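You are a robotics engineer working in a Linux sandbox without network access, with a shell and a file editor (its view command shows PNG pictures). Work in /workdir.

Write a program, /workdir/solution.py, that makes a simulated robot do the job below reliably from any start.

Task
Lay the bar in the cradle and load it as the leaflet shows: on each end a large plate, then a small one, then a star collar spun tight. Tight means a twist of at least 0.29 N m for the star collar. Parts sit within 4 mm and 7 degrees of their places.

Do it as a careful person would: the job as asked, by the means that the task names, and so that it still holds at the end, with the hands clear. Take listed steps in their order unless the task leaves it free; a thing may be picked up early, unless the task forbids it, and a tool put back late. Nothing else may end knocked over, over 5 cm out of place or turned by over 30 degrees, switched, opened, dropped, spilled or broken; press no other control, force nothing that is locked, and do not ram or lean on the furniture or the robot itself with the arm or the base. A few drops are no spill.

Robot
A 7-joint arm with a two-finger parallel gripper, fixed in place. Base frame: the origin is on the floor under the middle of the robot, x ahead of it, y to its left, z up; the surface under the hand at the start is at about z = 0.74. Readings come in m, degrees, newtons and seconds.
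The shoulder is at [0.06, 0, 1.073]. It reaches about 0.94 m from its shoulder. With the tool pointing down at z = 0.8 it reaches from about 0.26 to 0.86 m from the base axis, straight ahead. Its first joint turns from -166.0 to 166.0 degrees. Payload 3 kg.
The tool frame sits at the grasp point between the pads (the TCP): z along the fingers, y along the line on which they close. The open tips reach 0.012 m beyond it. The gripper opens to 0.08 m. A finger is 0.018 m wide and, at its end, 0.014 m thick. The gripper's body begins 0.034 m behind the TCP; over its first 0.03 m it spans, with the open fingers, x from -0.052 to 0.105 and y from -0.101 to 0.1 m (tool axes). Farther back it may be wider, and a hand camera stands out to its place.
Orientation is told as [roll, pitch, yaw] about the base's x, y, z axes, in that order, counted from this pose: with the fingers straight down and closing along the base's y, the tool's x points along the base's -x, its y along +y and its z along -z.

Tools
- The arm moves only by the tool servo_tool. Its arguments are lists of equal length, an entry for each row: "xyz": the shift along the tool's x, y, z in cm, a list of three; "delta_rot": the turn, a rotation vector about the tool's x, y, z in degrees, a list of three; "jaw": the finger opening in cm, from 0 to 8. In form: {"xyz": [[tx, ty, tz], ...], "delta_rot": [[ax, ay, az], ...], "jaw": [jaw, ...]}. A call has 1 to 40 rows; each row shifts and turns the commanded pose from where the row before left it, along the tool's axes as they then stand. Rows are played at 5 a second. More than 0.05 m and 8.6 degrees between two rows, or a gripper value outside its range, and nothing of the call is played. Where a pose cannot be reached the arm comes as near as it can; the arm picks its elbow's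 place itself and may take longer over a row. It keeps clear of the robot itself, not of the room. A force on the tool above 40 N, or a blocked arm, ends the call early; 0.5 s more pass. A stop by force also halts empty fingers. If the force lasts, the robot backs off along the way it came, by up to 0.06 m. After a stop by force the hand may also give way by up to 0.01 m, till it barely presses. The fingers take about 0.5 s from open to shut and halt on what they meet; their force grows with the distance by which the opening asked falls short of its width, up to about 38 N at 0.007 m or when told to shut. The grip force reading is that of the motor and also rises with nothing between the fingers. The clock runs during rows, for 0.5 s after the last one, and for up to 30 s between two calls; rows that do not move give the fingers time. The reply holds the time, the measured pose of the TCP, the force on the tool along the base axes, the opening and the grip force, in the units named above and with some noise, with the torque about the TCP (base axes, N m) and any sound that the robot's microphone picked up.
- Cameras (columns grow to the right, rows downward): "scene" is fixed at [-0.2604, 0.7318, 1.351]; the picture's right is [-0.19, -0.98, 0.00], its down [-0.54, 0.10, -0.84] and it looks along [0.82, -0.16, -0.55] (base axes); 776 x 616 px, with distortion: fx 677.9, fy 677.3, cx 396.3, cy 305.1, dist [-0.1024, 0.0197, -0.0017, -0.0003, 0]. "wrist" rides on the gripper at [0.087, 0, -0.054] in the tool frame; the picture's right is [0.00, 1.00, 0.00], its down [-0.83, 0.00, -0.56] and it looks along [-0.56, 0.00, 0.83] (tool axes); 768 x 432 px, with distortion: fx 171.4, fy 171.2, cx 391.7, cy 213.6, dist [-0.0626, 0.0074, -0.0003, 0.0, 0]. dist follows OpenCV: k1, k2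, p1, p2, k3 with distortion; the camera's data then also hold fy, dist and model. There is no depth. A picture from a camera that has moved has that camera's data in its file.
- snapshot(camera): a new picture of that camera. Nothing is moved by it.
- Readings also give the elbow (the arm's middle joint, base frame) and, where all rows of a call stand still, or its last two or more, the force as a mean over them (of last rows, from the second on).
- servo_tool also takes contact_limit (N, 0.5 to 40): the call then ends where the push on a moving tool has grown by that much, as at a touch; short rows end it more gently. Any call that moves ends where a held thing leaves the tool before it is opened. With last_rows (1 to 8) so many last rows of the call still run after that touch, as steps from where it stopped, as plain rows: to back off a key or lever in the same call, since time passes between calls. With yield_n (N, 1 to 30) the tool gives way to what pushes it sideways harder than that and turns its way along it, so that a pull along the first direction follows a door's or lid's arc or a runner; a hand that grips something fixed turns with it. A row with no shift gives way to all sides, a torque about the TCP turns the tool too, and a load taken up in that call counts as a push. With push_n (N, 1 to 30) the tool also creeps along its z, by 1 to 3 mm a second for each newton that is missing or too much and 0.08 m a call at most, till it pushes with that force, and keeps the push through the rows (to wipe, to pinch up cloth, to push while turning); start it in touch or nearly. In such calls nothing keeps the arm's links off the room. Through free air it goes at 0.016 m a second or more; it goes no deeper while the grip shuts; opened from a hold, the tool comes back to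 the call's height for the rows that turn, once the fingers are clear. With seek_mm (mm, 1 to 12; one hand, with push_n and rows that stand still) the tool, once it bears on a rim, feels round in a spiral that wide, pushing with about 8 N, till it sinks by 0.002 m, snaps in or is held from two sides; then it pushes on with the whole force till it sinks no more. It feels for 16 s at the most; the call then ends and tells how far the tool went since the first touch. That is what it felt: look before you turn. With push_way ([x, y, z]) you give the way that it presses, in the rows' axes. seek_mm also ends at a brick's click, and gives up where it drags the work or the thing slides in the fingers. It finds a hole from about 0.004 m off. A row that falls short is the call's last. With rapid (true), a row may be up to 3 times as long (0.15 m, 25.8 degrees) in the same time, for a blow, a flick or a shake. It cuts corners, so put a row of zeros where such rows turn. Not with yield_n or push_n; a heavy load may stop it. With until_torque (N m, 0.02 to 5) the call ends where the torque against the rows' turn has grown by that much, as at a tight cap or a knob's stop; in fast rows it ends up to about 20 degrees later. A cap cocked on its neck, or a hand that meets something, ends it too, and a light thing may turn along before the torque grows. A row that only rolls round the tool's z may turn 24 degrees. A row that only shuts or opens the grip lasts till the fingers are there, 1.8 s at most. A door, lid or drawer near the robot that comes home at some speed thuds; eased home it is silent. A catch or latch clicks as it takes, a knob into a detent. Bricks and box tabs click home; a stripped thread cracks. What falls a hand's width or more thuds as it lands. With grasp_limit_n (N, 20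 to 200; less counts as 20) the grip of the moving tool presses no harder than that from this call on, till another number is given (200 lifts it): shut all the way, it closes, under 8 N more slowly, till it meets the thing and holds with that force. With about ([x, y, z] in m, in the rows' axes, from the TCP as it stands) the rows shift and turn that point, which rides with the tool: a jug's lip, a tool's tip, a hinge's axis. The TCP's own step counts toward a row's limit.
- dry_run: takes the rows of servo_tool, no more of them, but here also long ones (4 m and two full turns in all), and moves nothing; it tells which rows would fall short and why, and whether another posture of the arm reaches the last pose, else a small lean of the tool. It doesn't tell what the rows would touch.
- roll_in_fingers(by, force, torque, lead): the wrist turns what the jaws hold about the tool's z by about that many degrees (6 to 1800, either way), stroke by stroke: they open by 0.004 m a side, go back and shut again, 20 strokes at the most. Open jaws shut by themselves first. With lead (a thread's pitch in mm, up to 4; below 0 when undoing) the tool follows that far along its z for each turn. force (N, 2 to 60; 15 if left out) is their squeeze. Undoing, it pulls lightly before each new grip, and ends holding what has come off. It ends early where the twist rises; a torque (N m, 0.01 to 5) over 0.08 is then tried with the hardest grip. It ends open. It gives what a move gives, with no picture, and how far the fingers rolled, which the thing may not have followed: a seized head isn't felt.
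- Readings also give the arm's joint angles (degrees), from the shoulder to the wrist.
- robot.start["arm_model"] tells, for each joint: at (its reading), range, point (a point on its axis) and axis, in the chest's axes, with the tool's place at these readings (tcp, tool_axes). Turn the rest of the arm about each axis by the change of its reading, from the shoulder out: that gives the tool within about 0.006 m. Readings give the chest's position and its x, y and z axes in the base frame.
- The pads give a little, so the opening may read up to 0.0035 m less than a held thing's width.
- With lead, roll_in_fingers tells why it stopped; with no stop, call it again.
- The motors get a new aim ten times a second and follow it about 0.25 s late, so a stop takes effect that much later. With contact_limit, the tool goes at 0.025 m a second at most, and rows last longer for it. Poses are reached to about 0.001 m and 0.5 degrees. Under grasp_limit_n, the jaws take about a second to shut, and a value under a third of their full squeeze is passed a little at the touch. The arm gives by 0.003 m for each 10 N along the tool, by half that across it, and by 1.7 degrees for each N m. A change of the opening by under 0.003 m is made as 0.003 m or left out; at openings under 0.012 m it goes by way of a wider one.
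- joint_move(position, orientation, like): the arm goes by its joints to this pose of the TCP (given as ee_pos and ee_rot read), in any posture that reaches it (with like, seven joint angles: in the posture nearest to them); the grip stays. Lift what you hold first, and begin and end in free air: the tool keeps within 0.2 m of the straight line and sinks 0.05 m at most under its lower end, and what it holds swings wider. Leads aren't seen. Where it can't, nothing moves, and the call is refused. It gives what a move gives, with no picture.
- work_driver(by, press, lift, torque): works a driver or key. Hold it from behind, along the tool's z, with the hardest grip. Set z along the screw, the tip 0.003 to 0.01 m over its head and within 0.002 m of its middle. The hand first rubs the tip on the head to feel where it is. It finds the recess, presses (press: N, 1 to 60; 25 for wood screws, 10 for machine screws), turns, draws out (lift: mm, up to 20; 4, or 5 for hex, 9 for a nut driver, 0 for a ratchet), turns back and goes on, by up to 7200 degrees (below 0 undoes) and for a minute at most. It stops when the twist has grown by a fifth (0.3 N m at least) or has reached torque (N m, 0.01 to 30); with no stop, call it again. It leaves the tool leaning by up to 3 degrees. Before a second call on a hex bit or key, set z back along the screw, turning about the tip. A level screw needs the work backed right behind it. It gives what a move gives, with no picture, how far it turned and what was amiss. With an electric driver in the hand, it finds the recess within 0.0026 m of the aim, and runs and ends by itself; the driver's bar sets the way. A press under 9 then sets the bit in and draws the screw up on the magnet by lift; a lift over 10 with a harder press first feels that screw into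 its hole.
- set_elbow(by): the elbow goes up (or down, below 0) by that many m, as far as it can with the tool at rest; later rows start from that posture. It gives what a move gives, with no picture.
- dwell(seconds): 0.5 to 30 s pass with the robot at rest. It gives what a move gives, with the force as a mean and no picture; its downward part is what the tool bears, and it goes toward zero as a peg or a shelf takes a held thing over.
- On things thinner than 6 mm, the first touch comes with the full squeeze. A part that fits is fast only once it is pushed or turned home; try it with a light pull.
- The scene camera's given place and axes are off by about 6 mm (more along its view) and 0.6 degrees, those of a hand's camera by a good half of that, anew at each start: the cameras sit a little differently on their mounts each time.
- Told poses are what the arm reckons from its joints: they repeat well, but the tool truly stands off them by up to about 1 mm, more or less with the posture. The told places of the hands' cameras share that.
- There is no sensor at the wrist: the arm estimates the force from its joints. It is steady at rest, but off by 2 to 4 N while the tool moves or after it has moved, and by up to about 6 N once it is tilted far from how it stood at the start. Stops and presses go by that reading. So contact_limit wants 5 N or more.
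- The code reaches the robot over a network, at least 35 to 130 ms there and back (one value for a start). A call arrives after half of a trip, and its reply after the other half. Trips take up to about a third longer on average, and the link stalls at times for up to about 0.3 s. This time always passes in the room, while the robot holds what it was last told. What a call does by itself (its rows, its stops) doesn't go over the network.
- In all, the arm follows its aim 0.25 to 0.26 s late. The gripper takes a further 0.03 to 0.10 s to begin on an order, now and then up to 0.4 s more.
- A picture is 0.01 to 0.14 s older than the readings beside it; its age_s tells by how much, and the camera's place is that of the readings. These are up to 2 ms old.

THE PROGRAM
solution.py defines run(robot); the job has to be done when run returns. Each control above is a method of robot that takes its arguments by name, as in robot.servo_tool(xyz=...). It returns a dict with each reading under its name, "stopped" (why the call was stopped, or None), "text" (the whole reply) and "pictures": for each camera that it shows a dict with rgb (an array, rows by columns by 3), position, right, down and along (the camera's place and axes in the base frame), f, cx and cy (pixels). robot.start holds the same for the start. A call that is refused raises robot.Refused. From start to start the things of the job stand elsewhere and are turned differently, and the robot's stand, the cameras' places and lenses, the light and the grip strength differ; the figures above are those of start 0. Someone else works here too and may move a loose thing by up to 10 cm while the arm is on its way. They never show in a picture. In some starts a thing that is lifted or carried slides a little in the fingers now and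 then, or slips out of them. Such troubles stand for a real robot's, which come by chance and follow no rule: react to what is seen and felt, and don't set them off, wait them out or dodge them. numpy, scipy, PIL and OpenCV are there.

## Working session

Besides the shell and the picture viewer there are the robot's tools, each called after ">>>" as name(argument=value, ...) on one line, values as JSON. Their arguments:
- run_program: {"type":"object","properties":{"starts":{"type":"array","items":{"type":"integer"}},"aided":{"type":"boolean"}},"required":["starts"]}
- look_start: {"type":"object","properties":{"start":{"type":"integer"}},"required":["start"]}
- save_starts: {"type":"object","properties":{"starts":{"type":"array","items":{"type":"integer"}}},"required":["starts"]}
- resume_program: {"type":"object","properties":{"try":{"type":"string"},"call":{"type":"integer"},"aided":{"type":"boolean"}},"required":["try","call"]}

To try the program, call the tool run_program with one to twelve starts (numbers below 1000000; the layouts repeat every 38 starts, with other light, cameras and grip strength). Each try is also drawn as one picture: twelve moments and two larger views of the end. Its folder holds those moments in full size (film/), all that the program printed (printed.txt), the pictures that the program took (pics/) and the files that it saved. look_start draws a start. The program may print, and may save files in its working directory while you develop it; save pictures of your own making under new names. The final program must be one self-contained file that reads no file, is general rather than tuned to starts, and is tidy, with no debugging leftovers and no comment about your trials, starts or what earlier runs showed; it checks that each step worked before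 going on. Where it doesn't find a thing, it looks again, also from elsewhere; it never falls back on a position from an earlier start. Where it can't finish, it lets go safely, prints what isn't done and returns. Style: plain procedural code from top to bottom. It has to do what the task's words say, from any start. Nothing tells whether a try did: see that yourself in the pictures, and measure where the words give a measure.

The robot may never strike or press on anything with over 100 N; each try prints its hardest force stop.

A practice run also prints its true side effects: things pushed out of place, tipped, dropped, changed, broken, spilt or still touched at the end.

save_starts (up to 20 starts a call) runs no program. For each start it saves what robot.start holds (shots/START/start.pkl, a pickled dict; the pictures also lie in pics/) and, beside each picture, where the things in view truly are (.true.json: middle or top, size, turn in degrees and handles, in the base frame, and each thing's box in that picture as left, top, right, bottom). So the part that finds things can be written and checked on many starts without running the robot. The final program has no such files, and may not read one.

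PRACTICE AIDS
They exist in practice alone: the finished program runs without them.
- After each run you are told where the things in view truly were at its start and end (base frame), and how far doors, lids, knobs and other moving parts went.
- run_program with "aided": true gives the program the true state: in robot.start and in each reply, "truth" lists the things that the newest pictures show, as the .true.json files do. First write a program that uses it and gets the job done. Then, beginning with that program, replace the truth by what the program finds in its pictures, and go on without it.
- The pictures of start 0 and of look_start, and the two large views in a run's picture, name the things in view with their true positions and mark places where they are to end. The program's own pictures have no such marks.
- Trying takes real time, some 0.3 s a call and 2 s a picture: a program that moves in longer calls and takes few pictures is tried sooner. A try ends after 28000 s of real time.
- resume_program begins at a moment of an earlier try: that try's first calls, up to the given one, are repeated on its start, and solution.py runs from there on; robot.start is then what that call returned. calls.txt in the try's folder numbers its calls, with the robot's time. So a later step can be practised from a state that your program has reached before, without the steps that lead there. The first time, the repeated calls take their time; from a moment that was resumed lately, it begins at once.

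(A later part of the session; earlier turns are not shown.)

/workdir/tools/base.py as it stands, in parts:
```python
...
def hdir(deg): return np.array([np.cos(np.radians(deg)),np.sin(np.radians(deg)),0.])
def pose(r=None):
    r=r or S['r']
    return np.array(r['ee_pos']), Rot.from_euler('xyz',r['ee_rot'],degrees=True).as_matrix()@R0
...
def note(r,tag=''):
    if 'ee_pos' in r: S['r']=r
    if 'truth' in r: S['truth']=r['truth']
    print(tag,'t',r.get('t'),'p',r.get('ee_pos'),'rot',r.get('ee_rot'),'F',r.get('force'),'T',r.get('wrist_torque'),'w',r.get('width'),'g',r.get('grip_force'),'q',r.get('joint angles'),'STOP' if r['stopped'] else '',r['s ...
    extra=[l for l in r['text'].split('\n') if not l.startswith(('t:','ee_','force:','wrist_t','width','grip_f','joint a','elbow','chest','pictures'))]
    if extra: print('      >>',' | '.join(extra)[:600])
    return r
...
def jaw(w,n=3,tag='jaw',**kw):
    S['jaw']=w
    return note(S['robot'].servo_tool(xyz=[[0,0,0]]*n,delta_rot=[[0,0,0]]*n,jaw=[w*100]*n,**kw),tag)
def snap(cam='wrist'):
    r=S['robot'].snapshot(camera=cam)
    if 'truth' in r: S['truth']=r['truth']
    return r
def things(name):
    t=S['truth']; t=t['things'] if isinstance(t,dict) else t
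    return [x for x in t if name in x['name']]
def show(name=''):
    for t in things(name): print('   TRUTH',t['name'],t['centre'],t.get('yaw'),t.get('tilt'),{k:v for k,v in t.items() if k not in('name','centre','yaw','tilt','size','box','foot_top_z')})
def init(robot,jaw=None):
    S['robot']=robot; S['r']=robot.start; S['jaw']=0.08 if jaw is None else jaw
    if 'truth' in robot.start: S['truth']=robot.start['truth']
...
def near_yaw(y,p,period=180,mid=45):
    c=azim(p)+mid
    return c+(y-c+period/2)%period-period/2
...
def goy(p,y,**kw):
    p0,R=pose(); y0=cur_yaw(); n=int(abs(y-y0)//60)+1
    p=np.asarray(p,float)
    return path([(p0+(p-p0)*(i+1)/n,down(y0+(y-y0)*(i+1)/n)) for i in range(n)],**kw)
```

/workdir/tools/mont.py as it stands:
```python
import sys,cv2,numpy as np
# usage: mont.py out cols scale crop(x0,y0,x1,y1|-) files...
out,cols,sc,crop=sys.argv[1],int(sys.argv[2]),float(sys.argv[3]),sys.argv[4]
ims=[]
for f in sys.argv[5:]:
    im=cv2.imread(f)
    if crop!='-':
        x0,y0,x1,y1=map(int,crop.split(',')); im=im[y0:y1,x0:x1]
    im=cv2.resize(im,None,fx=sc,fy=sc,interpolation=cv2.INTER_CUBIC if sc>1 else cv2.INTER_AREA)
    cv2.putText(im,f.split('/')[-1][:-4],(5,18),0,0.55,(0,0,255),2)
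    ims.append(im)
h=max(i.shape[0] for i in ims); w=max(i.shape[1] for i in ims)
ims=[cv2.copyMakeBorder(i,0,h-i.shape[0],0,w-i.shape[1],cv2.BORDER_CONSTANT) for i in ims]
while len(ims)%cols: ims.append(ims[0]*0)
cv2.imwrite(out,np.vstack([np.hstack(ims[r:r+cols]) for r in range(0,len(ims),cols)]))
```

>>> resume_program(try="006_start1", call=13, aided=true)

```text
start 1: the program ran to its end; ended at 57 s after 29 calls; force stops 1, the hardest at 40 N; side effects: none; picture: runs/007_start1/film.png
truly, at the start (base frame, m): dumbbell cradle middle [0.487, 0.545, 0.788], turned 132.0 degrees; dumbbell bar middle [0.38, 0.43, 0.762], turned -134.0 degrees; large weight plate middle [0.234, 0.628, 0.794], turned 57.0 degrees; small weight plate middle [0.192, 0.659, 0.784], turned -123.0 degrees; large weight plate middle [0.632, 0.293, 0.794], turned -146.0 degrees; small weight plate middle [0.659, 0.249, 0.784], turned 34.0 degrees; star collar middle [0.148, 0.687, 0.772], turned 140.0 degrees; star collar middle [0.689, 0.206, 0.772], turned -63.0 degrees
truly, at the end (base frame, m): dumbbell cradle middle [0.473, 0.545, 0.788], turned 135.0 degrees; dumbbell bar middle [0.472, 0.546, 0.825], turned 45.0 degrees; large weight plate middle [0.349, 0.719, 0.746], turned -57.0 degrees; small weight plate middle [0.192, 0.659, 0.785], turned -123.0 degrees; large weight plate middle [0.558, 0.468, 0.786], turned -138.0 degrees; small weight plate middle [0.659, 0.249, 0.784], turned 34.0 degrees; star collar middle [0.148, 0.687, 0.772], turned -43.0 degrees; star collar middle [0.689, 0.206, 0.772], turned 118.0 degrees; leaflet middle [0.581, 0.75, 0.873], turned -42.0 degrees; plate stand middle [0.66, 0.249, 0.751], turned -56.0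 degrees
.0, -1.1, -5.9] T [0.3, -0.08, -0.04] w 0.013 g 33.8 q [54.8, 31.5, -15.4, 94.0, 9.6, 55.9, -5.9]  
      >> joints allow a turn about the tool's z of: [140.0, -220.0] | stops so far: 1, the hardest at 40 N
 t 50.2 p [0.5686, 0.4542, 0.8634] rot [0.0, 0.0, 42.0] F [0.1, -0.5, -5.7] T [0.16, -0.12, -0.13] w 0.013 g 34.1 q [54.7, 38.6, -15.0, 95.5, 12.6, 47.6, -7.7]  
      >> mean force: [0.16, -0.46, -5.76] | joints allow a turn about the tool's z of: [140.0, -230.0] | stops so far: 1, the hardest at 40 N
   TRUTH large weight plate [0.349, 0.719, 0.746] -57.0 0 {}
   TRUTH large weight plate [0.57, 0.454, 0.826] -136.0 90 {}
insert t 52.3 p [0.5568, 0.4678, 0.8639] rot [-0.3, 0.1, 42.0] F [1.4, -1.2, -6.1] T [0.33, 0.08, -0.03] w 0.013 g 33.7 q [56.1, 38.6, -14.7, 95.3, 12.0, 47.8, -5.7] STOP stopped in row 7: the force on the tool changed by as much as was asked; the commanded pose now lies on the row's line, as far along as the tool got
      >> joints allow a turn about the tool's z of: [140.0, -240.0] | stops so far: 1, the hardest at 40 N | stopped in row 7: the force on the tool changed by as much as was asked; the commanded pose now lies on the row's line, as far along as the tool got
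   TRUTH large weight plate [0.349, 0.719, 0.746] -57.0 0 {}
   TRUTH large weight plate [0.558, 0.468, 0.827] -129.0 90 {}
   TRUTH dumbbell bar [0.472, 0.546, 0.825] 45.0 90 {}
   TRUTH dumbbell cradle [0.473, 0.545, 0.788] 135.0 0 {}
 t 53.9 p [0.557, 0.4675, 0.8635] rot [0.1, -0.2, 42.0] F [0.1, -0.8, -6.4] T [0.26, -0.03, -0.04] w 0.013 g 33.9 q [55.8, 38.5, -14.5, 95.6, 12.4, 47.3, -6.1]  
      >> mean force: [0.29, -0.74, -6.33] | stops so far: 1, the hardest at 40 N
jaw t 55.5 p [0.557, 0.4676, 0.8634] rot [0.1, -0.2, 42.0] F [-0.1, -1.0, -1.1] T [0.3, -0.06, -0.1] w 0.024 g 0.0 q [55.8, 38.5, -14.5, 95.6, 12.4, 47.3, -6.1]  
      >> mean force: [0.07, -0.91, -2.01] | joints allow a turn about the tool's z of: [140.0, -240.0] | stops so far: 1, the hardest at 40 N
 t 56.7 p [0.5565, 0.4681, 0.9538] rot [-0.3, 0.0, 42.0] F [1.4, -0.1, -1.5] T [0.16, 0.0, -0.14] w 0.024 g 0.1 q [56.4, 30.9, -15.5, 93.7, 9.1, 56.7, -4.0]  
      >> joints allow a turn about the tool's z of: [140.0, -220.0] | stops so far: 1, the hardest at 40 N
   TRUTH large weight plate [0.349, 0.719, 0.746] -57.0 0 {}
   TRUTH large weight plate [0.558, 0.468, 0.786] -138.0 90 {}
   TRUTH dumbbell bar [0.472, 0.546, 0.825] 45.0 90 {}
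   TRUTH dumbbell cradle [0.473, 0.545, 0.788] 135.0 0 {}
```

```bash
cd /workdir; cat > tools/pr.sh <<'E'
#!/bin/bash
# compact print
sed -e "s/joints allow a turn about the tool's z of: \[[^]]*\]//" -e 's/stops so far: [^|]*//' -e 's/| stopped in row.*//' -e 's/; the commanded pose.*//' $1/printed.txt | grep -v '^ *>> *[| ]*$' | cut -c1-${2:-260}
E
chmod +x tools/pr.sh; tools/pr.sh runs/007_start1 | head -32; ls runs/007_start1/pics/*.png
```

```text
 t 22.8 p [0.2345, 0.6273, 0.9501] rot [0.0, -0.2, 56.6] F [0.4, -0.9, 0.0] T [0.19, -0.04, 0.13] w 0.0354 g 0.0 q [82.2, 25.1, -8.6, 102.6, 4.5, 52.5, 15.1]  
 t 24.6 p [0.2335, 0.6287, 0.831] rot [-0.2, 0.1, 57.3] F [0.8, -0.6, -1.7] T [0.18, 0.0, 0.09] w 0.0354 g 0.1 q [81.7, 36.7, -7.7, 103.3, 6.9, 40.6, 13.0]  
      >> mean force: [0.51, -0.16, -1.77] | 
jaw t 26.4 p [0.2334, 0.6288, 0.8311] rot [0.0, 0.1, 57.3] F [0.5, 0.2, -1.6] T [0.19, 0.05, 0.05] w 0.013 g 33.7 q [81.6, 36.7, -7.6, 103.3, 7.0, 40.6, 12.9]  
      >> mean force: [0.61, 0.01, -1.64] | 
lift t 28.3 p [0.2338, 0.628, 0.9497] rot [-0.2, 0.2, 57.3] F [0.5, -1.4, -7.0] T [0.17, 0.02, -0.08] w 0.013 g 33.8 q [81.6, 25.3, -7.9, 102.2, 4.1, 53.0, 14.6]  
      >> mean force: [0.15, -1.52, -6.38] | 
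   TRUTH large weight plate [0.235, 0.627, 0.913] 51.0 90 {}
   TRUTH large weight plate [0.632, 0.293, 0.794] -146.0 90 {}
 t 30.2 p [0.4052, 0.6348, 0.9448] rot [0.2, -0.3, 41.8] F [-0.2, -0.8, -5.5] T [0.29, -0.02, -0.04] w 0.013 g 34.0 q [71.0, 38.6, -12.6, 81.9, 9.1, 60.1, 14.8]  
 t 31.6 p [0.4086, 0.6431, 0.9045] rot [0.6, -0.6, 41.8] F [-0.3, 0.8, -4.9] T [0.2, -0.05, 0.16] w 0.013 g 34.3 q [69.9, 42.9, -11.1, 80.7, 9.5, 56.5, 14.7] STOP stopped in row 4: the force on the tool passed its limit at 40 N (the readings are from after the
   TRUTH large weight plate [0.408, 0.642, 0.869] -155.0 91 {}
   TRUTH large weight plate [0.632, 0.293, 0.794] -146.0 90 {}
insert t 33.0 p [0.4108, 0.6407, 0.9046] rot [1.0, -0.7, 41.9] F [-0.8, 0.2, -5.5] T [0.52, 0.1, -0.04] w 0.013 g 34.0 q [69.4, 42.6, -10.9, 81.3, 9.7, 56.0, 14.2] STOP stopped in row 4: the force on the tool changed by as much as was asked
   TRUTH large weight plate [0.41, 0.64, 0.869] -166.0 91 {}
   TRUTH large weight plate [0.632, 0.293, 0.794] -146.0 90 {}
   TRUTH dumbbell bar [0.475, 0.544, 0.825] 45.0 90 {}
   TRUTH dumbbell cradle [0.473, 0.545, 0.788] 135.0 0 {}
 t 34.7 p [0.4107, 0.6406, 0.9049] rot [1.0, -0.5, 41.7] F [-1.7, 2.1, -5.5] T [0.52, 0.2, -0.1] w 0.013 g 33.8 q [69.4, 42.6, -10.8, 81.0, 9.7, 56.4, 14.3]  
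      >> mean force: [-1.58, 1.48, -5.52] | 
jaw t 36.3 p [0.4113, 0.6399, 0.9045] rot [0.3, -0.5, 41.7] F [0.2, -0.7, -1.4] T [0.42, -0.13, -0.02] w 0.024 g 0.1 q [69.7, 42.8, -11.2, 80.9, 9.2, 56.7, 14.7]  
      >> mean force: [-0.12, -0.45, -2.06] |  | 
 t 37.5 p [0.4113, 0.6396, 0.9944] rot [-0.1, 0.1, 42.1] F [-0.3, -0.5, -1.1] T [0.07, -0.03, -0.04] w 0.024 g 0.2 q [69.2, 37.6, -11.1, 75.8, 7.3, 67.4, 15.5]  
   TRUTH large weight plate [0.349, 0.719, 0.746] -57.0 0 {}
   TRUTH large weight plate [0.632, 0.293, 0.794] -146.0 90 {}
   TRUTH dumbbell bar [0.475, 0.544, 0.825] 45.0 90 {}
   TRUTH dumbbell cradle [0.473, 0.545, 0.788] 135.0 0 {}
 t 41.0 p [0.6321, 0.2937, 0.9491] rot [0.4, 0.1, 34.1] F [0.6, -0.3, -1.4] T [0.16, 0.05, -0.18] w 0.0361 g 0.0 q [47.2, 25.5, -22.3, 104.2, 12.3, 52.8, -14.8]  
 t 42.7 p [0.632, 0.2925, 0.8314] rot [-0.1, -0.1, 34.1] F [0.7, -0.2, -1.4] T [0.06, -0.08, -0.06] w 0.0361 g 0.1 q [43.8, 36.5, -17.8, 105.8, 16.3, 40.0, -17.3]  
      >> mean force: [0.69, -0.43, -1.64] |  | 
jaw t 44.5 p [0.6318, 0.2928, 0.8313] rot [0.1, -0.1, 34.1] F [0.0, 1.0, -1.3] T [0.21, -0.01, -0.02] w 0.013 g 34.1 q [43.7, 36.5, -17.6, 105.7, 16.5, 40.1, -17.4]  
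      >> mean force: [0.25, 0.73, -1.19] |  | 
runs/007_start1/pics/017_wrist.png
runs/007_start1/pics/018_scene.png
runs/007_start1/pics/024_wrist.png
runs/007_start1/pics/028_wrist.png
runs/007_start1/pics/030_wrist.png
runs/007_start1/pics/035_wrist.png
runs/007_start1/pics/041_wrist.png
runs/007_start1/pics/045_wrist.png
runs/007_start1/pics/047_wrist.png
runs/007_start1/pics/052_wrist.png
```

View /workdir/runs/007_start1/film.png

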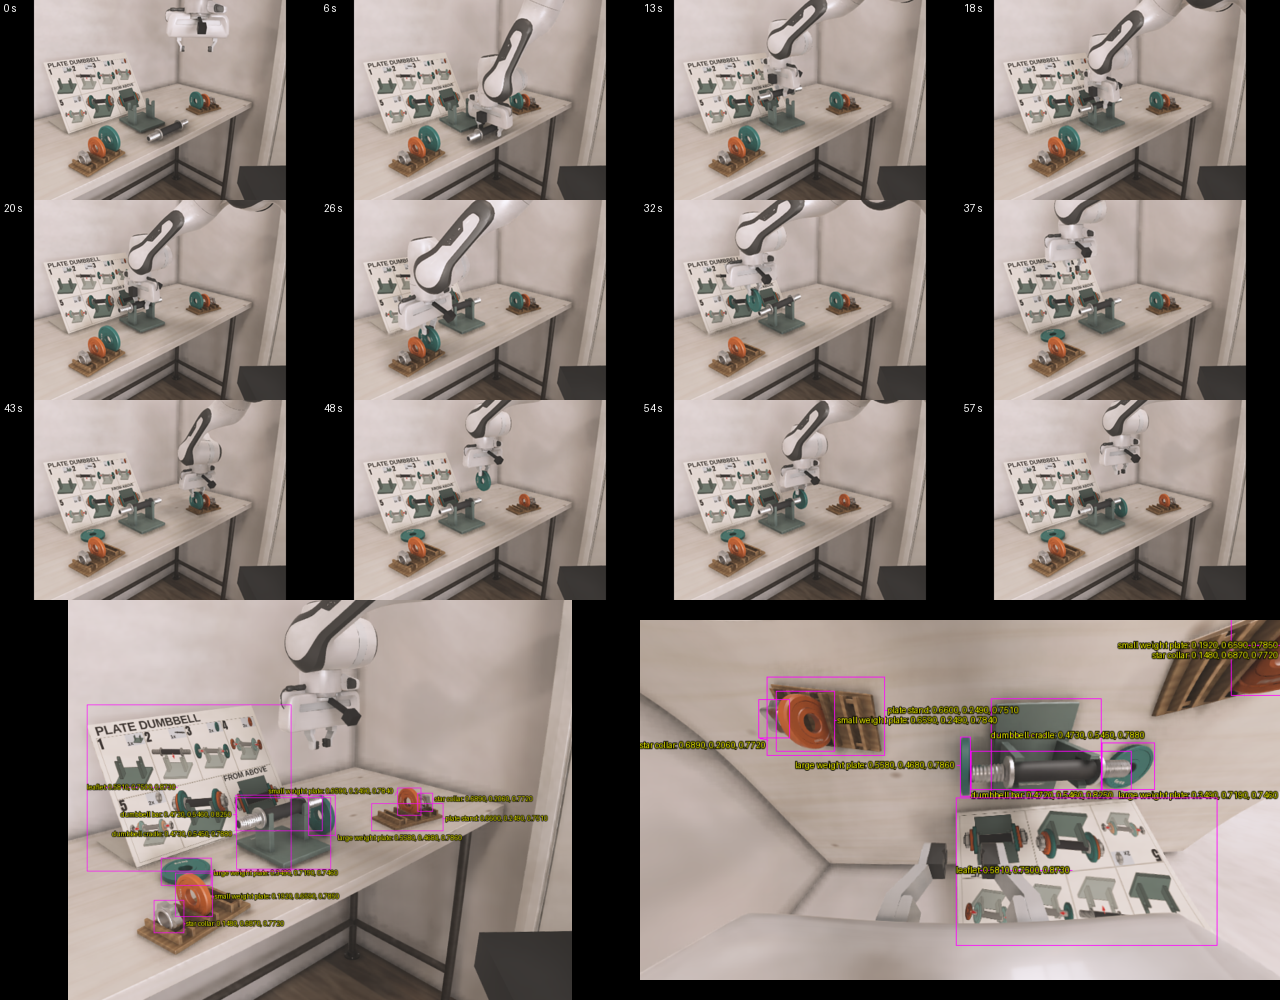

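>>> resume_program(try="006_start1", call=14, aided=true)

```text
start 1: the program ran to its end; ended at 61 s after 29 calls; force stops 0; side effects: none; picture: runs/008_start1/film.png
truly, at the start (base frame, m): dumbbell cradle middle [0.487, 0.545, 0.788], turned 132.0 degrees; dumbbell bar middle [0.38, 0.43, 0.762], turned -134.0 degrees; large weight plate middle [0.234, 0.628, 0.794], turned 57.0 degrees; small weight plate middle [0.192, 0.659, 0.784], turned -123.0 degrees; large weight plate middle [0.632, 0.293, 0.794], turned -146.0 degrees; small weight plate middle [0.659, 0.249, 0.784], turned 34.0 degrees; star collar middle [0.148, 0.687, 0.772], turned 140.0 degrees; star collar middle [0.689, 0.206, 0.772], turned -63.0 degrees
truly, at the end (base frame, m): dumbbell cradle middle [0.487, 0.545, 0.788], turned 132.0 degrees; dumbbell bar middle [0.487, 0.546, 0.825], turned -138.0 degrees; large weight plate middle [0.237, 0.631, 0.794], turned -122.0 degrees; small weight plate middle [0.193, 0.659, 0.784], turned -123.0 degrees; large weight plate middle [0.542, 0.485, 0.824], turned -138.0 degrees; small weight plate middle [0.659, 0.249, 0.784], turned 34.0 degrees; star collar middle [0.148, 0.687, 0.772], turned 158.0 degrees; star collar middle [0.689, 0.206, 0.772], turned 118.0 degrees; leaflet middle [0.581, 0.75, 0.873], turned -42.0 degrees; plate stand middle [0.66, 0.249, 0.751], turned -56.0 degrees; plate stand middle [0.192, 0.658, 0.751], turned -33.0 degrees
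bout the tool's z of: [160.0, -210.0]
   TRUTH large weight plate [0.237, 0.631, 0.794] -122.0 90 {}
   TRUTH large weight plate [0.634, 0.292, 0.913] -145.0 90 {}
 t 51.3 p [0.568, 0.4545, 0.9454] rot [0.0, -0.2, 41.9] F [0.0, -1.0, -6.7] T [0.26, 0.03, -0.12] w 0.013 g 33.9 q [52.9, 31.0, -13.0, 94.5, 8.2, 55.2, -4.9]  
      >> joints allow a turn about the tool's z of: [140.0, -230.0]
 t 53.1 p [0.5686, 0.455, 0.8629] rot [0.0, -0.2, 41.9] F [-0.1, -1.0, -6.7] T [0.19, -0.11, -0.03] w 0.013 g 34.2 q [51.4, 38.1, -11.1, 95.7, 9.4, 46.9, -5.7]  
      >> mean force: [0.19, -0.85, -6.9] | joints allow a turn about the tool's z of: [140.0, -230.0]
   TRUTH large weight plate [0.237, 0.631, 0.794] -122.0 90 {}
   TRUTH large weight plate [0.571, 0.456, 0.825] -136.0 90 {}
insert t 56.3 p [0.5407, 0.4847, 0.8623] rot [0.0, 0.3, 42.1] F [-2.4, -1.8, -5.8] T [-0.02, 0.02, 0.04] w 0.013 g 33.6 q [54.2, 38.3, -10.3, 95.2, 8.7, 47.5, -2.0] STOP stopped in row 13: the force on the tool changed by as much as was asked; the commanded pose now lies on the row's line, as far along as the tool got
      >> joints allow a turn about the tool's z of: [140.0, -240.0] | stopped in row 13: the force on the tool changed by as much as was asked; the commanded pose now lies on the row's line, as far along as the tool got
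   TRUTH large weight plate [0.237, 0.631, 0.794] -122.0 90 {}
   TRUTH large weight plate [0.542, 0.485, 0.825] -135.0 90 {}
   TRUTH dumbbell bar [0.487, 0.546, 0.825] -138.0 90 {}
   TRUTH dumbbell cradle [0.487, 0.545, 0.788] 132.0 0 {}
 t 57.9 p [0.5409, 0.4846, 0.8624] rot [0.1, 0.3, 42.1] F [-3.2, -1.8, -6.0] T [-0.04, 0.05, 0.03] w 0.013 g 33.9 q [54.1, 38.4, -10.3, 95.1, 8.8, 47.6, -2.0]  
      >> mean force: [-3.13, -1.82, -5.9]
jaw t 59.5 p [0.5415, 0.485, 0.8629] rot [0.1, 0.3, 42.1] F [0.9, -0.7, -1.1] T [0.03, 0.09, -0.15] w 0.024 g 0.0 q [54.1, 38.4, -10.3, 94.9, 8.8, 47.8, -2.0]  
      >> mean force: [-0.02, -0.78, -1.94] | joints allow a turn about the tool's z of: [140.0, -240.0]
 t 60.7 p [0.5406, 0.4848, 0.9527] rot [0.1, -0.1, 42.1] F [0.2, -1.4, -0.6] T [0.31, -0.04, 0.03] w 0.024 g 0.2 q [54.3, 30.5, -10.7, 93.8, 6.7, 56.2, -0.8]  
      >> joints allow a turn about the tool's z of: [140.0, -240.0]
   TRUTH large weight plate [0.237, 0.631, 0.794] -122.0 90 {}
   TRUTH large weight plate [0.542, 0.485, 0.824] -138.0 90 {}
   TRUTH dumbbell bar [0.487, 0.546, 0.825] -138.0 90 {}
   TRUTH dumbbell cradle [0.487, 0.545, 0.788] 132.0 0 {}
```

```bash
cd /workdir; cat runs/006_start1/calls.txt | tail -6; tools/pr.sh runs/008_start1 | grep -v -e 'mean force' | sed 's/ q \[[^]]*\]//'; ls runs/008_start1/pics/*.png
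```

```text
11 18.0 s dwell
12 19.6 s servo_tool
13 19.6 s snapshot
14 21.2 s servo_tool
15 21.3 s snapshot
16 21.4 s snapshot
 t 24.3 p [0.2349, 0.6276, 0.9503] rot [0.1, 0.1, 56.9] F [1.2, -0.8, -2.0] T [0.19, -0.03, 0.0] w 0.0354 g 0.2  
 t 26.1 p [0.2336, 0.6283, 0.8306] rot [-0.3, 0.0, 57.1] F [1.1, -0.5, -1.3] T [0.07, 0.14, 0.02] w 0.0354 g 0.1  
jaw t 27.9 p [0.2334, 0.6285, 0.8308] rot [-0.1, 0.0, 57.1] F [0.4, 0.2, -0.9] T [0.17, 0.22, 0.0] w 0.013 g 34.0  
lift t 29.1 p [0.2337, 0.6275, 0.9228] rot [-0.3, 0.0, 57.1] F [0.5, -0.4, -1.2] T [0.24, -0.07, -0.01] w 0.0 g 26.1 STOP stopped in row 4: the held thing left the tool
   TRUTH large weight plate [0.237, 0.631, 0.794] -122.0 90 {}
   TRUTH large weight plate [0.632, 0.293, 0.794] -146.0 90 {}
 t 31.0 p [0.4045, 0.6361, 0.9456] rot [0.0, 0.1, 41.9] F [-0.3, -0.9, -0.2] T [0.32, -0.17, -0.15] w 0.0 g 26.3  
 t 32.8 p [0.4068, 0.6354, 0.8626] rot [-0.1, 0.1, 41.9] F [-1.0, -0.8, -0.4] T [0.14, -0.05, -0.18] w 0.0 g 26.8  
   TRUTH large weight plate [0.237, 0.631, 0.794] -122.0 90 {}
   TRUTH large weight plate [0.632, 0.293, 0.794] -146.0 90 {}
insert t 36.3 p [0.4427, 0.5923, 0.8621] rot [0.2, -0.1, 42.2] F [1.1, 0.2, 0.3] T [0.06, 0.2, -0.01] w 0.0 g 26.4  
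   TRUTH large weight plate [0.237, 0.631, 0.794] -122.0 90 {}
   TRUTH large weight plate [0.632, 0.293, 0.794] -146.0 90 {}
   TRUTH dumbbell bar [0.487, 0.545, 0.825] -138.0 90 {}
   TRUTH dumbbell cradle [0.487, 0.545, 0.788] 132.0 0 {}
 t 38.0 p [0.4426, 0.5926, 0.8623] rot [0.1, -0.2, 42.2] F [1.0, 0.2, 0.1] T [0.07, 0.18, -0.01] w 0.0 g 25.9  
jaw t 39.5 p [0.4426, 0.5926, 0.8623] rot [0.1, -0.2, 42.2] F [1.1, 0.2, 0.2] T [0.05, 0.19, 0.0] w 0.024 g 0.1  
 t 40.7 p [0.4432, 0.5926, 0.953] rot [0.1, -0.2, 42.2] F [0.4, -0.7, -0.6] T [0.08, 0.08, -0.13] w 0.024 g 0.0  
   TRUTH large weight plate [0.237, 0.631, 0.794] -122.0 90 {}
   TRUTH large weight plate [0.632, 0.293, 0.794] -146.0 90 {}
   TRUTH dumbbell bar [0.487, 0.545, 0.825] -138.0 90 {}
   TRUTH dumbbell cradle [0.487, 0.545, 0.788] 132.0 0 {}
 t 43.8 p [0.6313, 0.2925, 0.95] rot [0.1, 0.0, 34.1] F [0.2, 0.0, -0.8] T [0.02, 0.03, 0.05] w 0.0361 g 0.1  
 t 45.6 p [0.6311, 0.2925, 0.8311] rot [0.0, 0.0, 34.0] F [1.4, -0.8, -2.3] T [0.07, 0.15, 0.16] w 0.0361 g 0.0  
jaw t 47.4 p [0.631, 0.293, 0.8313] rot [-0.3, 0.3, 34.1] F [0.1, -0.7, -1.5] T [0.25, 0.1, -0.01] w 0.013 g 34.0  
lift t 49.4 p [0.6327, 0.2919, 0.9503] rot [0.0, 0.1, 33.6] F [1.4, -0.8, -5.5] T [0.08, -0.01, -0.05] w 0.013 g 34.0  
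   TRUTH large weight plate [0.237, 0.631, 0.794] -122.0 90 {}
   TRUTH large weight plate [0.634, 0.292, 0.913] -145.0 90 {}
 t 51.3 p [0.568, 0.4545, 0.9454] rot [0.0, -0.2, 41.9] F [0.0, -1.0, -6.7] T [0.26, 0.03, -0.12] w 0.013 g 33.9  
 t 53.1 p [0.5686, 0.455, 0.8629] rot [0.0, -0.2, 41.9] F [-0.1, -1.0, -6.7] T [0.19, -0.11, -0.03] w 0.013 g 34.2  
   TRUTH large weight plate [0.237, 0.631, 0.794] -122.0 90 {}
   TRUTH large weight plate [0.571, 0.456, 0.825] -136.0 90 {}
insert t 56.3 p [0.5407, 0.4847, 0.8623] rot [0.0, 0.3, 42.1] F [-2.4, -1.8, -5.8] T [-0.02, 0.02, 0.04] w 0.013 g 33.6 STOP stopped in row 13: the force on the tool changed by as much as was asked
   TRUTH large weight plate [0.237, 0.631, 0.794] -122.0 90 {}
   TRUTH large weight plate [0.542, 0.485, 0.825] -135.0 90 {}
   TRUTH dumbbell bar [0.487, 0.546, 0.825] -138.0 90 {}
   TRUTH dumbbell cradle [0.487, 0.545, 0.788] 132.0 0 {}
 t 57.9 p [0.5409, 0.4846, 0.8624] rot [0.1, 0.3, 42.1] F [-3.2, -1.8, -6.0] T [-0.04, 0.05, 0.03] w 0.013 g 33.9  
jaw t 59.5 p [0.5415, 0.485, 0.8629] rot [0.1, 0.3, 42.1] F [0.9, -0.7, -1.1] T [0.03, 0.09, -0.15] w 0.024 g 0.0  
 t 60.7 p [0.5406, 0.4848, 0.9527] rot [0.1, -0.1, 42.1] F [0.2, -1.4, -0.6] T [0.31, -0.04, 0.03] w 0.024 g 0.2  
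   TRUTH large weight plate [0.237, 0.631, 0.794] -122.0 90 {}
   TRUTH large weight plate [0.542, 0.485, 0.824] -138.0 90 {}
   TRUTH dumbbell bar [0.487, 0.546, 0.825] -138.0 90 {}
   TRUTH dumbbell cradle [0.487, 0.545, 0.788] 132.0 0 {}
runs/008_start1/pics/020_scene.png
runs/008_start1/pics/026_wrist.png
runs/008_start1/pics/029_wrist.png
runs/008_start1/pics/032_wrist.png
runs/008_start1/pics/036_wrist.png
runs/008_start1/pics/043_wrist.png
runs/008_start1/pics/046_wrist.png
runs/008_start1/pics/049_wrist.png
runs/008_start1/pics/053_wrist.png
```

```bash
cd /workdir; python3 tools/mont.py out/a.png 2 1.8 170,40,610,380 runs/008_start1/pics/0{43,46,49,53}_wrist.png
```

```text
(no output)
```

View /workdir/out/a.png

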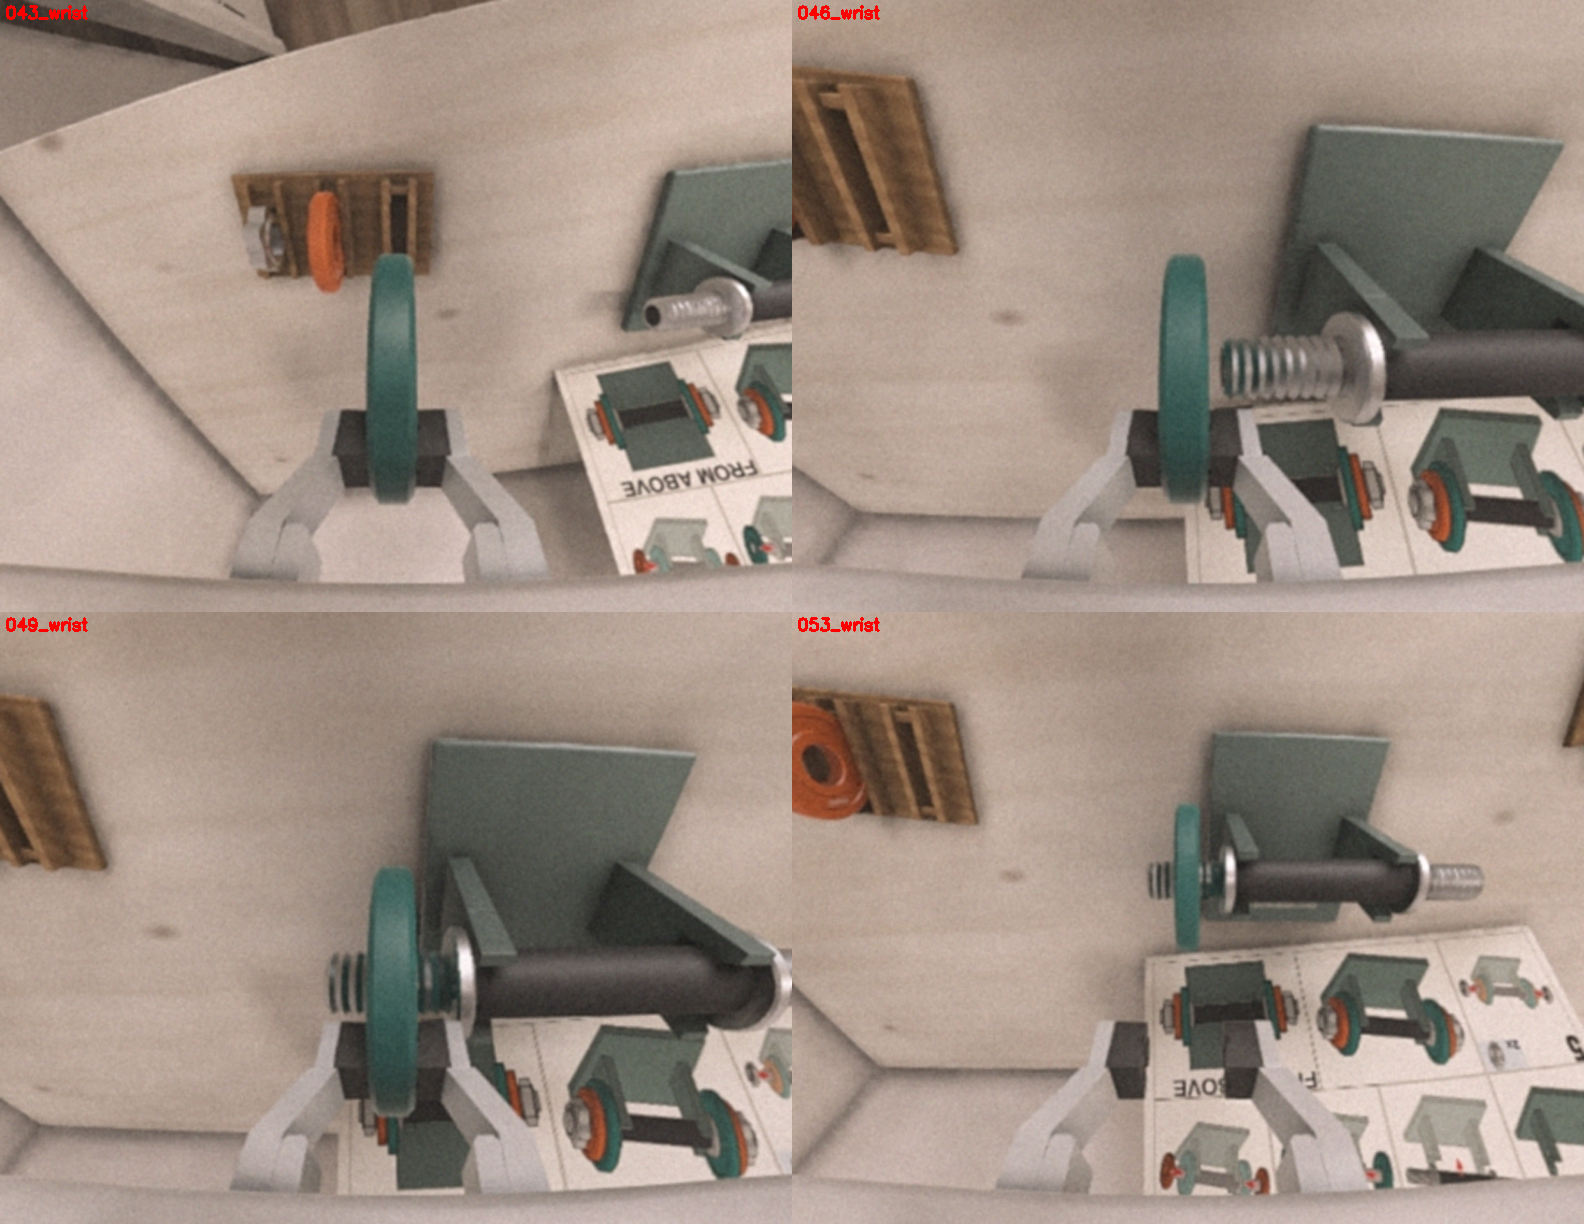

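```bash
cd /workdir; cat > exp.py <<'E'
def run(robot):
    init(robot)
    cr=things('cradle')[0]; c=np.array(cr['centre'])*[1,1,0]; a=cr['yaw']
    u=hdir(a)
    if u@c>0: u=-u
    p=c+u*0.049
    y=near_yaw(a,p)
    goy(p+[0,0,0.92],y); snap(); goy(p+[0,0,0.81],y,hold=2)
    jaw(0,5)
    goy(p+[0,0,0.83],y,hold=4,step=0.005,tag='lift'); snap('scene'); show('cradle')
    note(robot.dwell(seconds=1))
    goy(p+[0,0,0.812],y,hold=2,step=0.005)
    q=p+np.array([-0.13,0.08,0])
    goy(q+[0,0,0.812],y,hold=2,step=0.008,tag='drag');snap('scene'); show('cradle')
    goy(q+[0,0,0.812],y+70,hold=2,step=0.008,ang=4,tag='turn');snap('scene'); show('cradle')
    jaw(0.08,4)
    goy(q+[0,0,0.95],y+70);snap('scene'); show('cradle')
E
cat tools/base.py exp.py > solution.py
```

```text
(no output)
```

>>> run_program(starts=[3], aided=true)

```text
start 3: the program ran to its end; ended at 25 s after 15 calls; force stops 0; side effects: none; picture: runs/009_start3/film.png
truly, at the start (base frame, m): dumbbell cradle middle [0.549, 0.44, 0.788], turned 26.0 degrees; dumbbell bar middle [0.5, 0.244, 0.762], turned -133.0 degrees; large weight plate middle [0.426, 0.607, 0.794], turned 74.0 degrees; small weight plate middle [0.377, 0.625, 0.784], turned -106.0 degrees; large weight plate middle [0.78, 0.154, 0.794], turned -173.0 degrees; small weight plate middle [0.784, 0.102, 0.784], turned 7.0 degrees; star collar middle [0.326, 0.638, 0.772], turned 157.0 degrees; star collar middle [0.791, 0.05, 0.772], turned -90.0 degrees
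truly, at the end (base frame, m): dumbbell cradle middle [0.454, 0.455, 0.788], turned 28.0 degrees; dumbbell bar middle [0.5, 0.244, 0.762], turned -133.0 degrees; large weight plate middle [0.426, 0.607, 0.794], turned 74.0 degrees; small weight plate middle [0.377, 0.625, 0.784], turned -106.0 degrees; large weight plate middle [0.78, 0.154, 0.794], turned -173.0 degrees; small weight plate middle [0.784, 0.102, 0.784], turned 7.0 degrees; star collar middle [0.326, 0.638, 0.772], turned 157.0 degrees; star collar middle [0.791, 0.05, 0.772], turned -90.0 degrees; plate stand middle [0.376, 0.624, 0.751], turned -16.0 degrees; leaflet middle [0.756, 0.544, 0.873], turned -45.0 degrees
0.0, -260.0]
 t 4.0 p [0.5057, 0.4186, 0.8105] rot [0.2, -0.3, 25.9] F [0.8, 0.2, 0.3] T [0.06, 0.26, 0.06] w 0.08 g 0.1 q [38.0, 33.3, 5.1, 113.4, -5.0, 33.2, 20.6]  
      >> mean force: [0.94, 0.35, 0.08] | joints allow a turn about the tool's z of: [140.0, -260.0]
jaw t 5.9 p [0.5057, 0.4186, 0.8105] rot [0.2, -0.3, 25.9] F [0.8, 0.1, 0.4] T [0.07, 0.25, 0.07] w 0.0 g 23.2 q [38.0, 33.3, 5.1, 113.4, -5.0, 33.1, 20.6]  
      >> mean force: [0.72, 0.13, 0.39] | joints allow a turn about the tool's z of: [140.0, -260.0]
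lift t 8.1 p [0.5049, 0.4186, 0.8301] rot [-0.2, -0.1, 25.9] F [1.3, 0.1, 0.8] T [0.12, 0.32, 0.11] w 0.0 g 23.5 q [38.1, 31.0, 5.2, 113.6, -5.0, 35.6, 20.8]  
      >> mean force: [1.42, -0.05, 0.81] | joints allow a turn about the tool's z of: [130.0, -260.0]
   TRUTH dumbbell cradle [0.493, 0.453, 0.788] 29.0 0 {}
 t 9.7 p [0.5049, 0.4186, 0.8301] rot [-0.2, -0.1, 25.9] F [1.3, 0.0, 0.7] T [0.13, 0.32, 0.11] w 0.0 g 23.4 q [38.1, 31.0, 5.2, 113.6, -5.0, 35.6, 20.8]  
      >> mean force: [1.42, -0.06, 0.84]
 t 11.4 p [0.5051, 0.4185, 0.8125] rot [0.0, 0.2, 26.3] F [1.8, -0.1, -0.3] T [0.16, 0.17, -0.02] w 0.0 g 23.4 q [37.9, 33.2, 5.3, 113.1, -5.1, 34.2, 20.3]  
      >> mean force: [1.87, -0.07, -0.03] | joints allow a turn about the tool's z of: [140.0, -260.0]
drag t 16.4 p [0.3743, 0.4991, 0.8125] rot [0.0, 0.1, 26.1] F [-0.1, 0.2, 0.0] T [0.1, 0.22, -0.01] w 0.0 g 23.1 q [50.5, 30.7, 7.1, 118.0, -6.7, 31.8, 36.2]  
      >> mean force: [-0.09, 0.4, 0.05] | joints allow a turn about the tool's z of: [120.0, -280.0]
   TRUTH dumbbell cradle [0.454, 0.455, 0.788] 28.0 0 {}
turn t 21.0 p [0.3743, 0.4993, 0.8123] rot [-0.1, -0.1, 95.8] F [0.4, 0.7, -1.3] T [0.07, 0.35, 0.06] w 0.0 g 23.6 q [36.9, 32.5, 20.4, 117.6, -20.1, 33.0, -24.5]  
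      >> mean force: [0.47, 0.78, -1.33] | joints allow a turn about the tool's z of: [190.0, -210.0]
   TRUTH dumbbell cradle [0.454, 0.455, 0.788] 28.0 0 {}
jaw t 23.0 p [0.3743, 0.4993, 0.8123] rot [-0.1, -0.1, 95.8] F [0.6, 0.9, -1.3] T [0.06, 0.36, 0.07] w 0.08 g 0.0 q [36.9, 32.5, 20.4, 117.6, -20.1, 33.0, -24.5]  
      >> mean force: [0.49, 0.81, -1.33] | joints allow a turn about the tool's z of: [190.0, -210.0]
 t 24.6 p [0.3744, 0.4976, 0.9501] rot [-0.1, -0.2, 95.8] F [0.3, 0.0, -0.4] T [-0.09, 0.06, -0.1] w 0.08 g 0.0 q [31.6, 16.9, 27.2, 117.5, -10.3, 47.7, -31.1]  
      >> joints allow a turn about the tool's z of: [160.0, -200.0]
   TRUTH dumbbell cradle [0.454, 0.455, 0.788] 28.0 0 {}
```

```bash
cd /workdir; cat > exp.py <<'E'
def run(robot):
    init(robot)
    for k in range(3):
        snap('scene')
        cr=things('cradle')[0]; c=np.array(cr['centre'])*[1,1,0]; a=cr['yaw']; show('cradle')
        u=hdir(a)
        if u@c>0: u=-u
        p=c+u*0.049
        y=near_yaw(a,p)
        goy(p+[0,0,0.95-0.04*k],y)
    goy(p+[0,0,0.815],y,hold=2)
    jaw(0,5)
    goy(p+[0,0,0.835],y,hold=4,step=0.005,tag='lift'); snap('scene'); show('cradle')
    goy(p+[0,0,0.816],y,hold=2,step=0.005)
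    q=p+np.array([-0.0,0.0,0])
    goy(q+[0,0,0.816],y+70,hold=2,step=0.008,ang=4,tag='turn');snap('scene'); show('cradle')
    q=p+np.array([0.08,-0.08,0])
    goy(q+[0,0,0.816],y+70,hold=2,step=0.008,tag='drag');snap('scene'); show('cradle')
    jaw(0.08,4)
    goy(q+[0,0,0.95],y+70);snap('scene'); show('cradle')
E
cat tools/base.py exp.py > solution.py
```

```text
(no output)
```

>>> run_program(starts=[3], aided=true)

```text
start 3: the program ran to its end; ended at 22 s after 18 calls; force stops 1, the hardest at 40 N; side effects: none; picture: runs/010_start3/film.png
truly, at the start (base frame, m): dumbbell cradle middle [0.549, 0.44, 0.788], turned 26.0 degrees; dumbbell bar middle [0.5, 0.244, 0.762], turned -133.0 degrees; large weight plate middle [0.426, 0.607, 0.794], turned 74.0 degrees; small weight plate middle [0.377, 0.625, 0.784], turned -106.0 degrees; large weight plate middle [0.78, 0.154, 0.794], turned -173.0 degrees; small weight plate middle [0.784, 0.102, 0.784], turned 7.0 degrees; star collar middle [0.326, 0.638, 0.772], turned 157.0 degrees; star collar middle [0.791, 0.05, 0.772], turned -90.0 degrees
truly, at the end (base frame, m): dumbbell cradle middle [0.531, 0.46, 0.788], turned 56.0 degrees; dumbbell bar middle [0.5, 0.244, 0.762], turned -133.0 degrees; large weight plate middle [0.426, 0.607, 0.794], turned 74.0 degrees; small weight plate middle [0.377, 0.625, 0.784], turned -106.0 degrees; large weight plate middle [0.78, 0.154, 0.794], turned -173.0 degrees; small weight plate middle [0.784, 0.102, 0.784], turned 7.0 degrees; star collar middle [0.326, 0.638, 0.772], turned 157.0 degrees; star collar middle [0.791, 0.05, 0.772], turned -90.0 degrees; leaflet middle [0.756, 0.544, 0.873], turned -45.0 degrees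; plate stand middle [0.785, 0.102, 0.751], turned -83.0 degrees; plate stand middle [0.376, 0.624, 0.751], turned -16.0 degrees
 joints allow a turn about the tool's z of: [140.0, -260.0]
jaw t 7.3 p [0.505, 0.4187, 0.8158] rot [0.1, 0.3, 26.0] F [0.4, 1.6, -0.7] T [-0.64, -0.33, -0.25] w 0.048 g 30.0 q [37.9, 32.8, 5.3, 113.1, -4.7, 34.6, 20.3]  
      >> mean force: [0.51, 1.09, -0.78] | joints allow a turn about the tool's z of: [140.0, -260.0]
lift t 9.5 p [0.5055, 0.4178, 0.8286] rot [0.0, 0.5, 26.0] F [1.5, -1.2, -16.7] T [-0.32, 0.8, -0.43] w 0.0477 g 29.3 q [37.7, 31.2, 5.5, 113.3, -4.6, 36.1, 20.1]  
      >> mean force: [2.16, 0.82, -17.7] | joints allow a turn about the tool's z of: [140.0, -260.0]
   TRUTH dumbbell cradle [0.546, 0.437, 0.795] 26.0 6 {}
 t 11.1 p [0.5034, 0.419, 0.8225] rot [0.0, -0.8, 26.0] F [-5.3, -6.5, -4.5] T [-0.03, 0.22, -0.26] w 0.048 g 30.1 q [38.3, 31.6, 5.1, 114.3, -5.3, 33.6, 21.0]  
      >> mean force: [-5.26, -6.56, -4.62] | joints allow a turn about the tool's z of: [140.0, -260.0]
turn t 16.2 p [0.509, 0.4178, 0.8187] rot [0.0, 0.1, 98.0] F [2.3, -5.0, 2.2] T [-0.36, 0.17, 0.96] w 0.0358 g 29.0 q [24.2, 34.4, 19.0, 112.3, -18.4, 36.2, -43.0]  
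      >> mean force: [2.48, -5.47, 2.59] | joints allow a turn about the tool's z of: [210.0, -190.0]
   TRUTH dumbbell cradle [0.529, 0.462, 0.788] 58.0 0 {}
drag t 17.7 p [0.5197, 0.4038, 0.8179] rot [0.5, -0.1, 97.9] F [1.6, -4.6, -1.1] T [-0.04, 0.43, 0.15] w 0.0189 g 30.4 q [22.3, 34.4, 19.2, 112.5, -17.7, 36.3, -45.1] STOP stopped in row 5: the force on the tool passed its limit at 40 N (the readings are from after the stop); the commanded pose is now the measured one
      >> joints allow a turn about the tool's z of: [210.0, -190.0] | stops so far: 1, the hardest at 40 N | stopped in row 5: the force on the tool passed its limit at 40 N (the readings are from after the stop); the commanded pose is now the measured one
   TRUTH dumbbell cradle [0.531, 0.46, 0.788] 56.0 0 {}
jaw t 20.3 p [0.5201, 0.4037, 0.8176] rot [0.2, 0.0, 98.7] F [0.8, 0.2, -1.1] T [-0.03, 0.17, 0.05] w 0.08 g 0.0 q [22.3, 34.4, 19.1, 112.6, -18.1, 36.0, -45.5]  
      >> mean force: [0.89, -0.03, -1.53] | joints allow a turn about the tool's z of: [210.0, -190.0] | stops so far: 1, the hardest at 40 N
 t 22.1 p [0.5819, 0.3383, 0.9496] rot [0.3, -0.2, 94.5] F [0.3, 0.8, -1.2] T [0.02, 0.18, -0.06] w 0.08 g 0.0 q [12.7, 21.8, 21.8, 109.4, -9.9, 50.8, -55.2]  
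      >> joints allow a turn about the tool's z of: [180.0, -180.0] | stops so far: 1, the hardest at 40 N
   TRUTH dumbbell cradle [0.531, 0.46, 0.788] 56.0 0 {}
```

```bash
cd /workdir; cat > exp.py <<'E'
def run(robot):
    init(robot)
    for k in range(3):
        snap('scene')
        cr=things('cradle')[0]; c=np.array(cr['centre'])*[1,1,0]; a=cr['yaw']; show('cradle')
        y=near_yaw(a-90,c,mid=0)
        goy(c+[0,0,0.95-0.04*k],y)
    goy(c+[0,0,0.826],y,hold=2,step=0.01); snap()
    for k in range(1,6):
        goy(c+[0,0,0.826],y+20*k,ang=3,tag='turn');snap('scene'); show('cradle')
    y+=100
    for k in range(1,5):
        goy(c+[0,0,0.826]-hdir(y)*0.02*k,y,step=0.005,tag='drag');snap('scene'); show('cradle')
    goy(pose()[0]+hdir(y)*0.005,y-3)
    goy(pose()[0]+[0,0,0.1],y-3);snap('scene'); show('cradle')
E
cat tools/base.py exp.py > solution.py
```

```text
(no output)
```

>>> run_program(starts=[0], aided=true)

```text
start 0: the program ran to its end; ended at 27 s after 29 calls; force stops 5, the hardest at 40 N; side effects: none; picture: runs/011_start0/film.png
truly, at the start (base frame, m): dumbbell cradle middle [0.512, 0.631, 0.788], turned 24.0 degrees; dumbbell bar middle [0.412, 0.535, 0.762], turned -137.0 degrees; large weight plate middle [0.33, 0.722, 0.794], turned 80.0 degrees; small weight plate middle [0.279, 0.734, 0.784], turned -100.0 degrees; large weight plate middle [0.734, 0.413, 0.794], turned -151.0 degrees; small weight plate middle [0.757, 0.366, 0.784], turned 29.0 degrees; star collar middle [0.228, 0.742, 0.772], turned 163.0 degrees; star collar middle [0.784, 0.321, 0.772], turned -67.0 degrees; plate stand middle [0.279, 0.733, 0.751], turned -10.0 degrees
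truly, at the end (base frame, m): dumbbell cradle middle [0.53, 0.641, 0.788], turned 122.0 degrees; dumbbell bar middle [0.412, 0.535, 0.762], turned -137.0 degrees; large weight plate middle [0.33, 0.722, 0.794], turned 80.0 degrees; small weight plate middle [0.279, 0.734, 0.784], turned -100.0 degrees; large weight plate middle [0.734, 0.413, 0.794], turned -151.0 degrees; small weight plate middle [0.757, 0.366, 0.784], turned 29.0 degrees; star collar middle [0.228, 0.742, 0.772], turned 163.0 degrees; star collar middle [0.784, 0.321, 0.772], turned -67.0 degrees; leaflet middle [0.685, 0.756, 0.873], turned -45.0 degrees; plate stand middle [0.279, 0.733, 0.751], turned -10.0 degrees; plate stand middle [0.758, 0.367, 0.751], turned -61.0 degrees
ngs are from after the stop); the commanded pose is now the measured one
      >> joints allow a turn about the tool's z of: [280.0, -60.0] | stops so far: 3, the hardest at 40 N | stopped in row 3: the force on the tool passed its limit at 40 N (the readings are from after the stop); the commanded pose is now the measured one
   TRUTH dumbbell cradle [0.516, 0.636, 0.788] 117.0 0 {}
drag t 23.5 p [0.5324, 0.6461, 0.8317] rot [0.9, -0.5, -147.8] F [-2.4, -1.6, 0.7] T [0.05, -0.27, -0.01] w 0.0799 g 0.1 q [45.0, 74.3, 24.7, 36.7, -25.6, 73.0, -151.8] STOP stopped in row 6: the force on the tool passed its limit at 40 N (the readings are from after the stop); the commanded pose is now the measured one
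      >> out of reach, approached as far as the arm can: row 6 (row 6: the arm is stretched; short by 0.006 m and 0.0 degrees) | joints allow a turn about the tool's z of: [280.0, -60.0] | stops so far: 4, the hardest at 40 N | stopped in row 6: the force on the tool passed its limit at 40 N (the readings are from after the stop); the commanded pose is now the measured one
   TRUTH dumbbell cradle [0.529, 0.641, 0.788] 122.0 0 {}
drag t 24.5 p [0.5332, 0.6462, 0.8315] rot [0.9, -1.1, -147.9] F [-4.1, -3.9, 1.3] T [-0.14, -0.09, 0.07] w 0.0799 g 0.0 q [46.7, 77.2, 23.5, 30.7, -24.2, 76.0, -153.1] STOP stopped in row 2: the force on the tool passed its limit at 40 N (the readings are from after the stop); the commanded pose is now the measured one
      >> out of reach, approached as far as the arm can: row 2 (row 2: the arm is stretched; short by 0.005 m and 0.0 degrees) | joints allow a turn about the tool's z of: [280.0, -50.0] | stops so far: 5, the hardest at 40 N | stopped in row 2: the force on the tool passed its limit at 40 N (the readings are from after the stop); the commanded pose is now the measured one
   TRUTH dumbbell cradle [0.53, 0.641, 0.788] 122.0 0 {}
 t 25.4 p [0.5296, 0.6438, 0.8309] rot [0.1, -0.2, -148.9] F [-1.7, 0.8, -0.1] T [-0.12, -0.19, 0.21] w 0.0799 g 0.1 q [43.2, 70.7, 24.5, 44.1, -24.7, 69.0, -149.8]  
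      >> joints allow a turn about the tool's z of: [280.0, -60.0] | stops so far: 5, the hardest at 40 N
 t 26.8 p [0.5289, 0.643, 0.9309] rot [-0.1, 0.4, -149.0] F [-0.5, 0.8, 1.3] T [-0.02, -0.08, -0.06] w 0.0799 g 0.1 q [42.5, 62.3, 25.8, 45.1, -23.5, 76.0, -150.0]  
      >> joints allow a turn about the tool's z of: [280.0, -60.0] | stops so far: 5, the hardest at 40 N
   TRUTH dumbbell cradle [0.53, 0.641, 0.788] 122.0 0 {}
```

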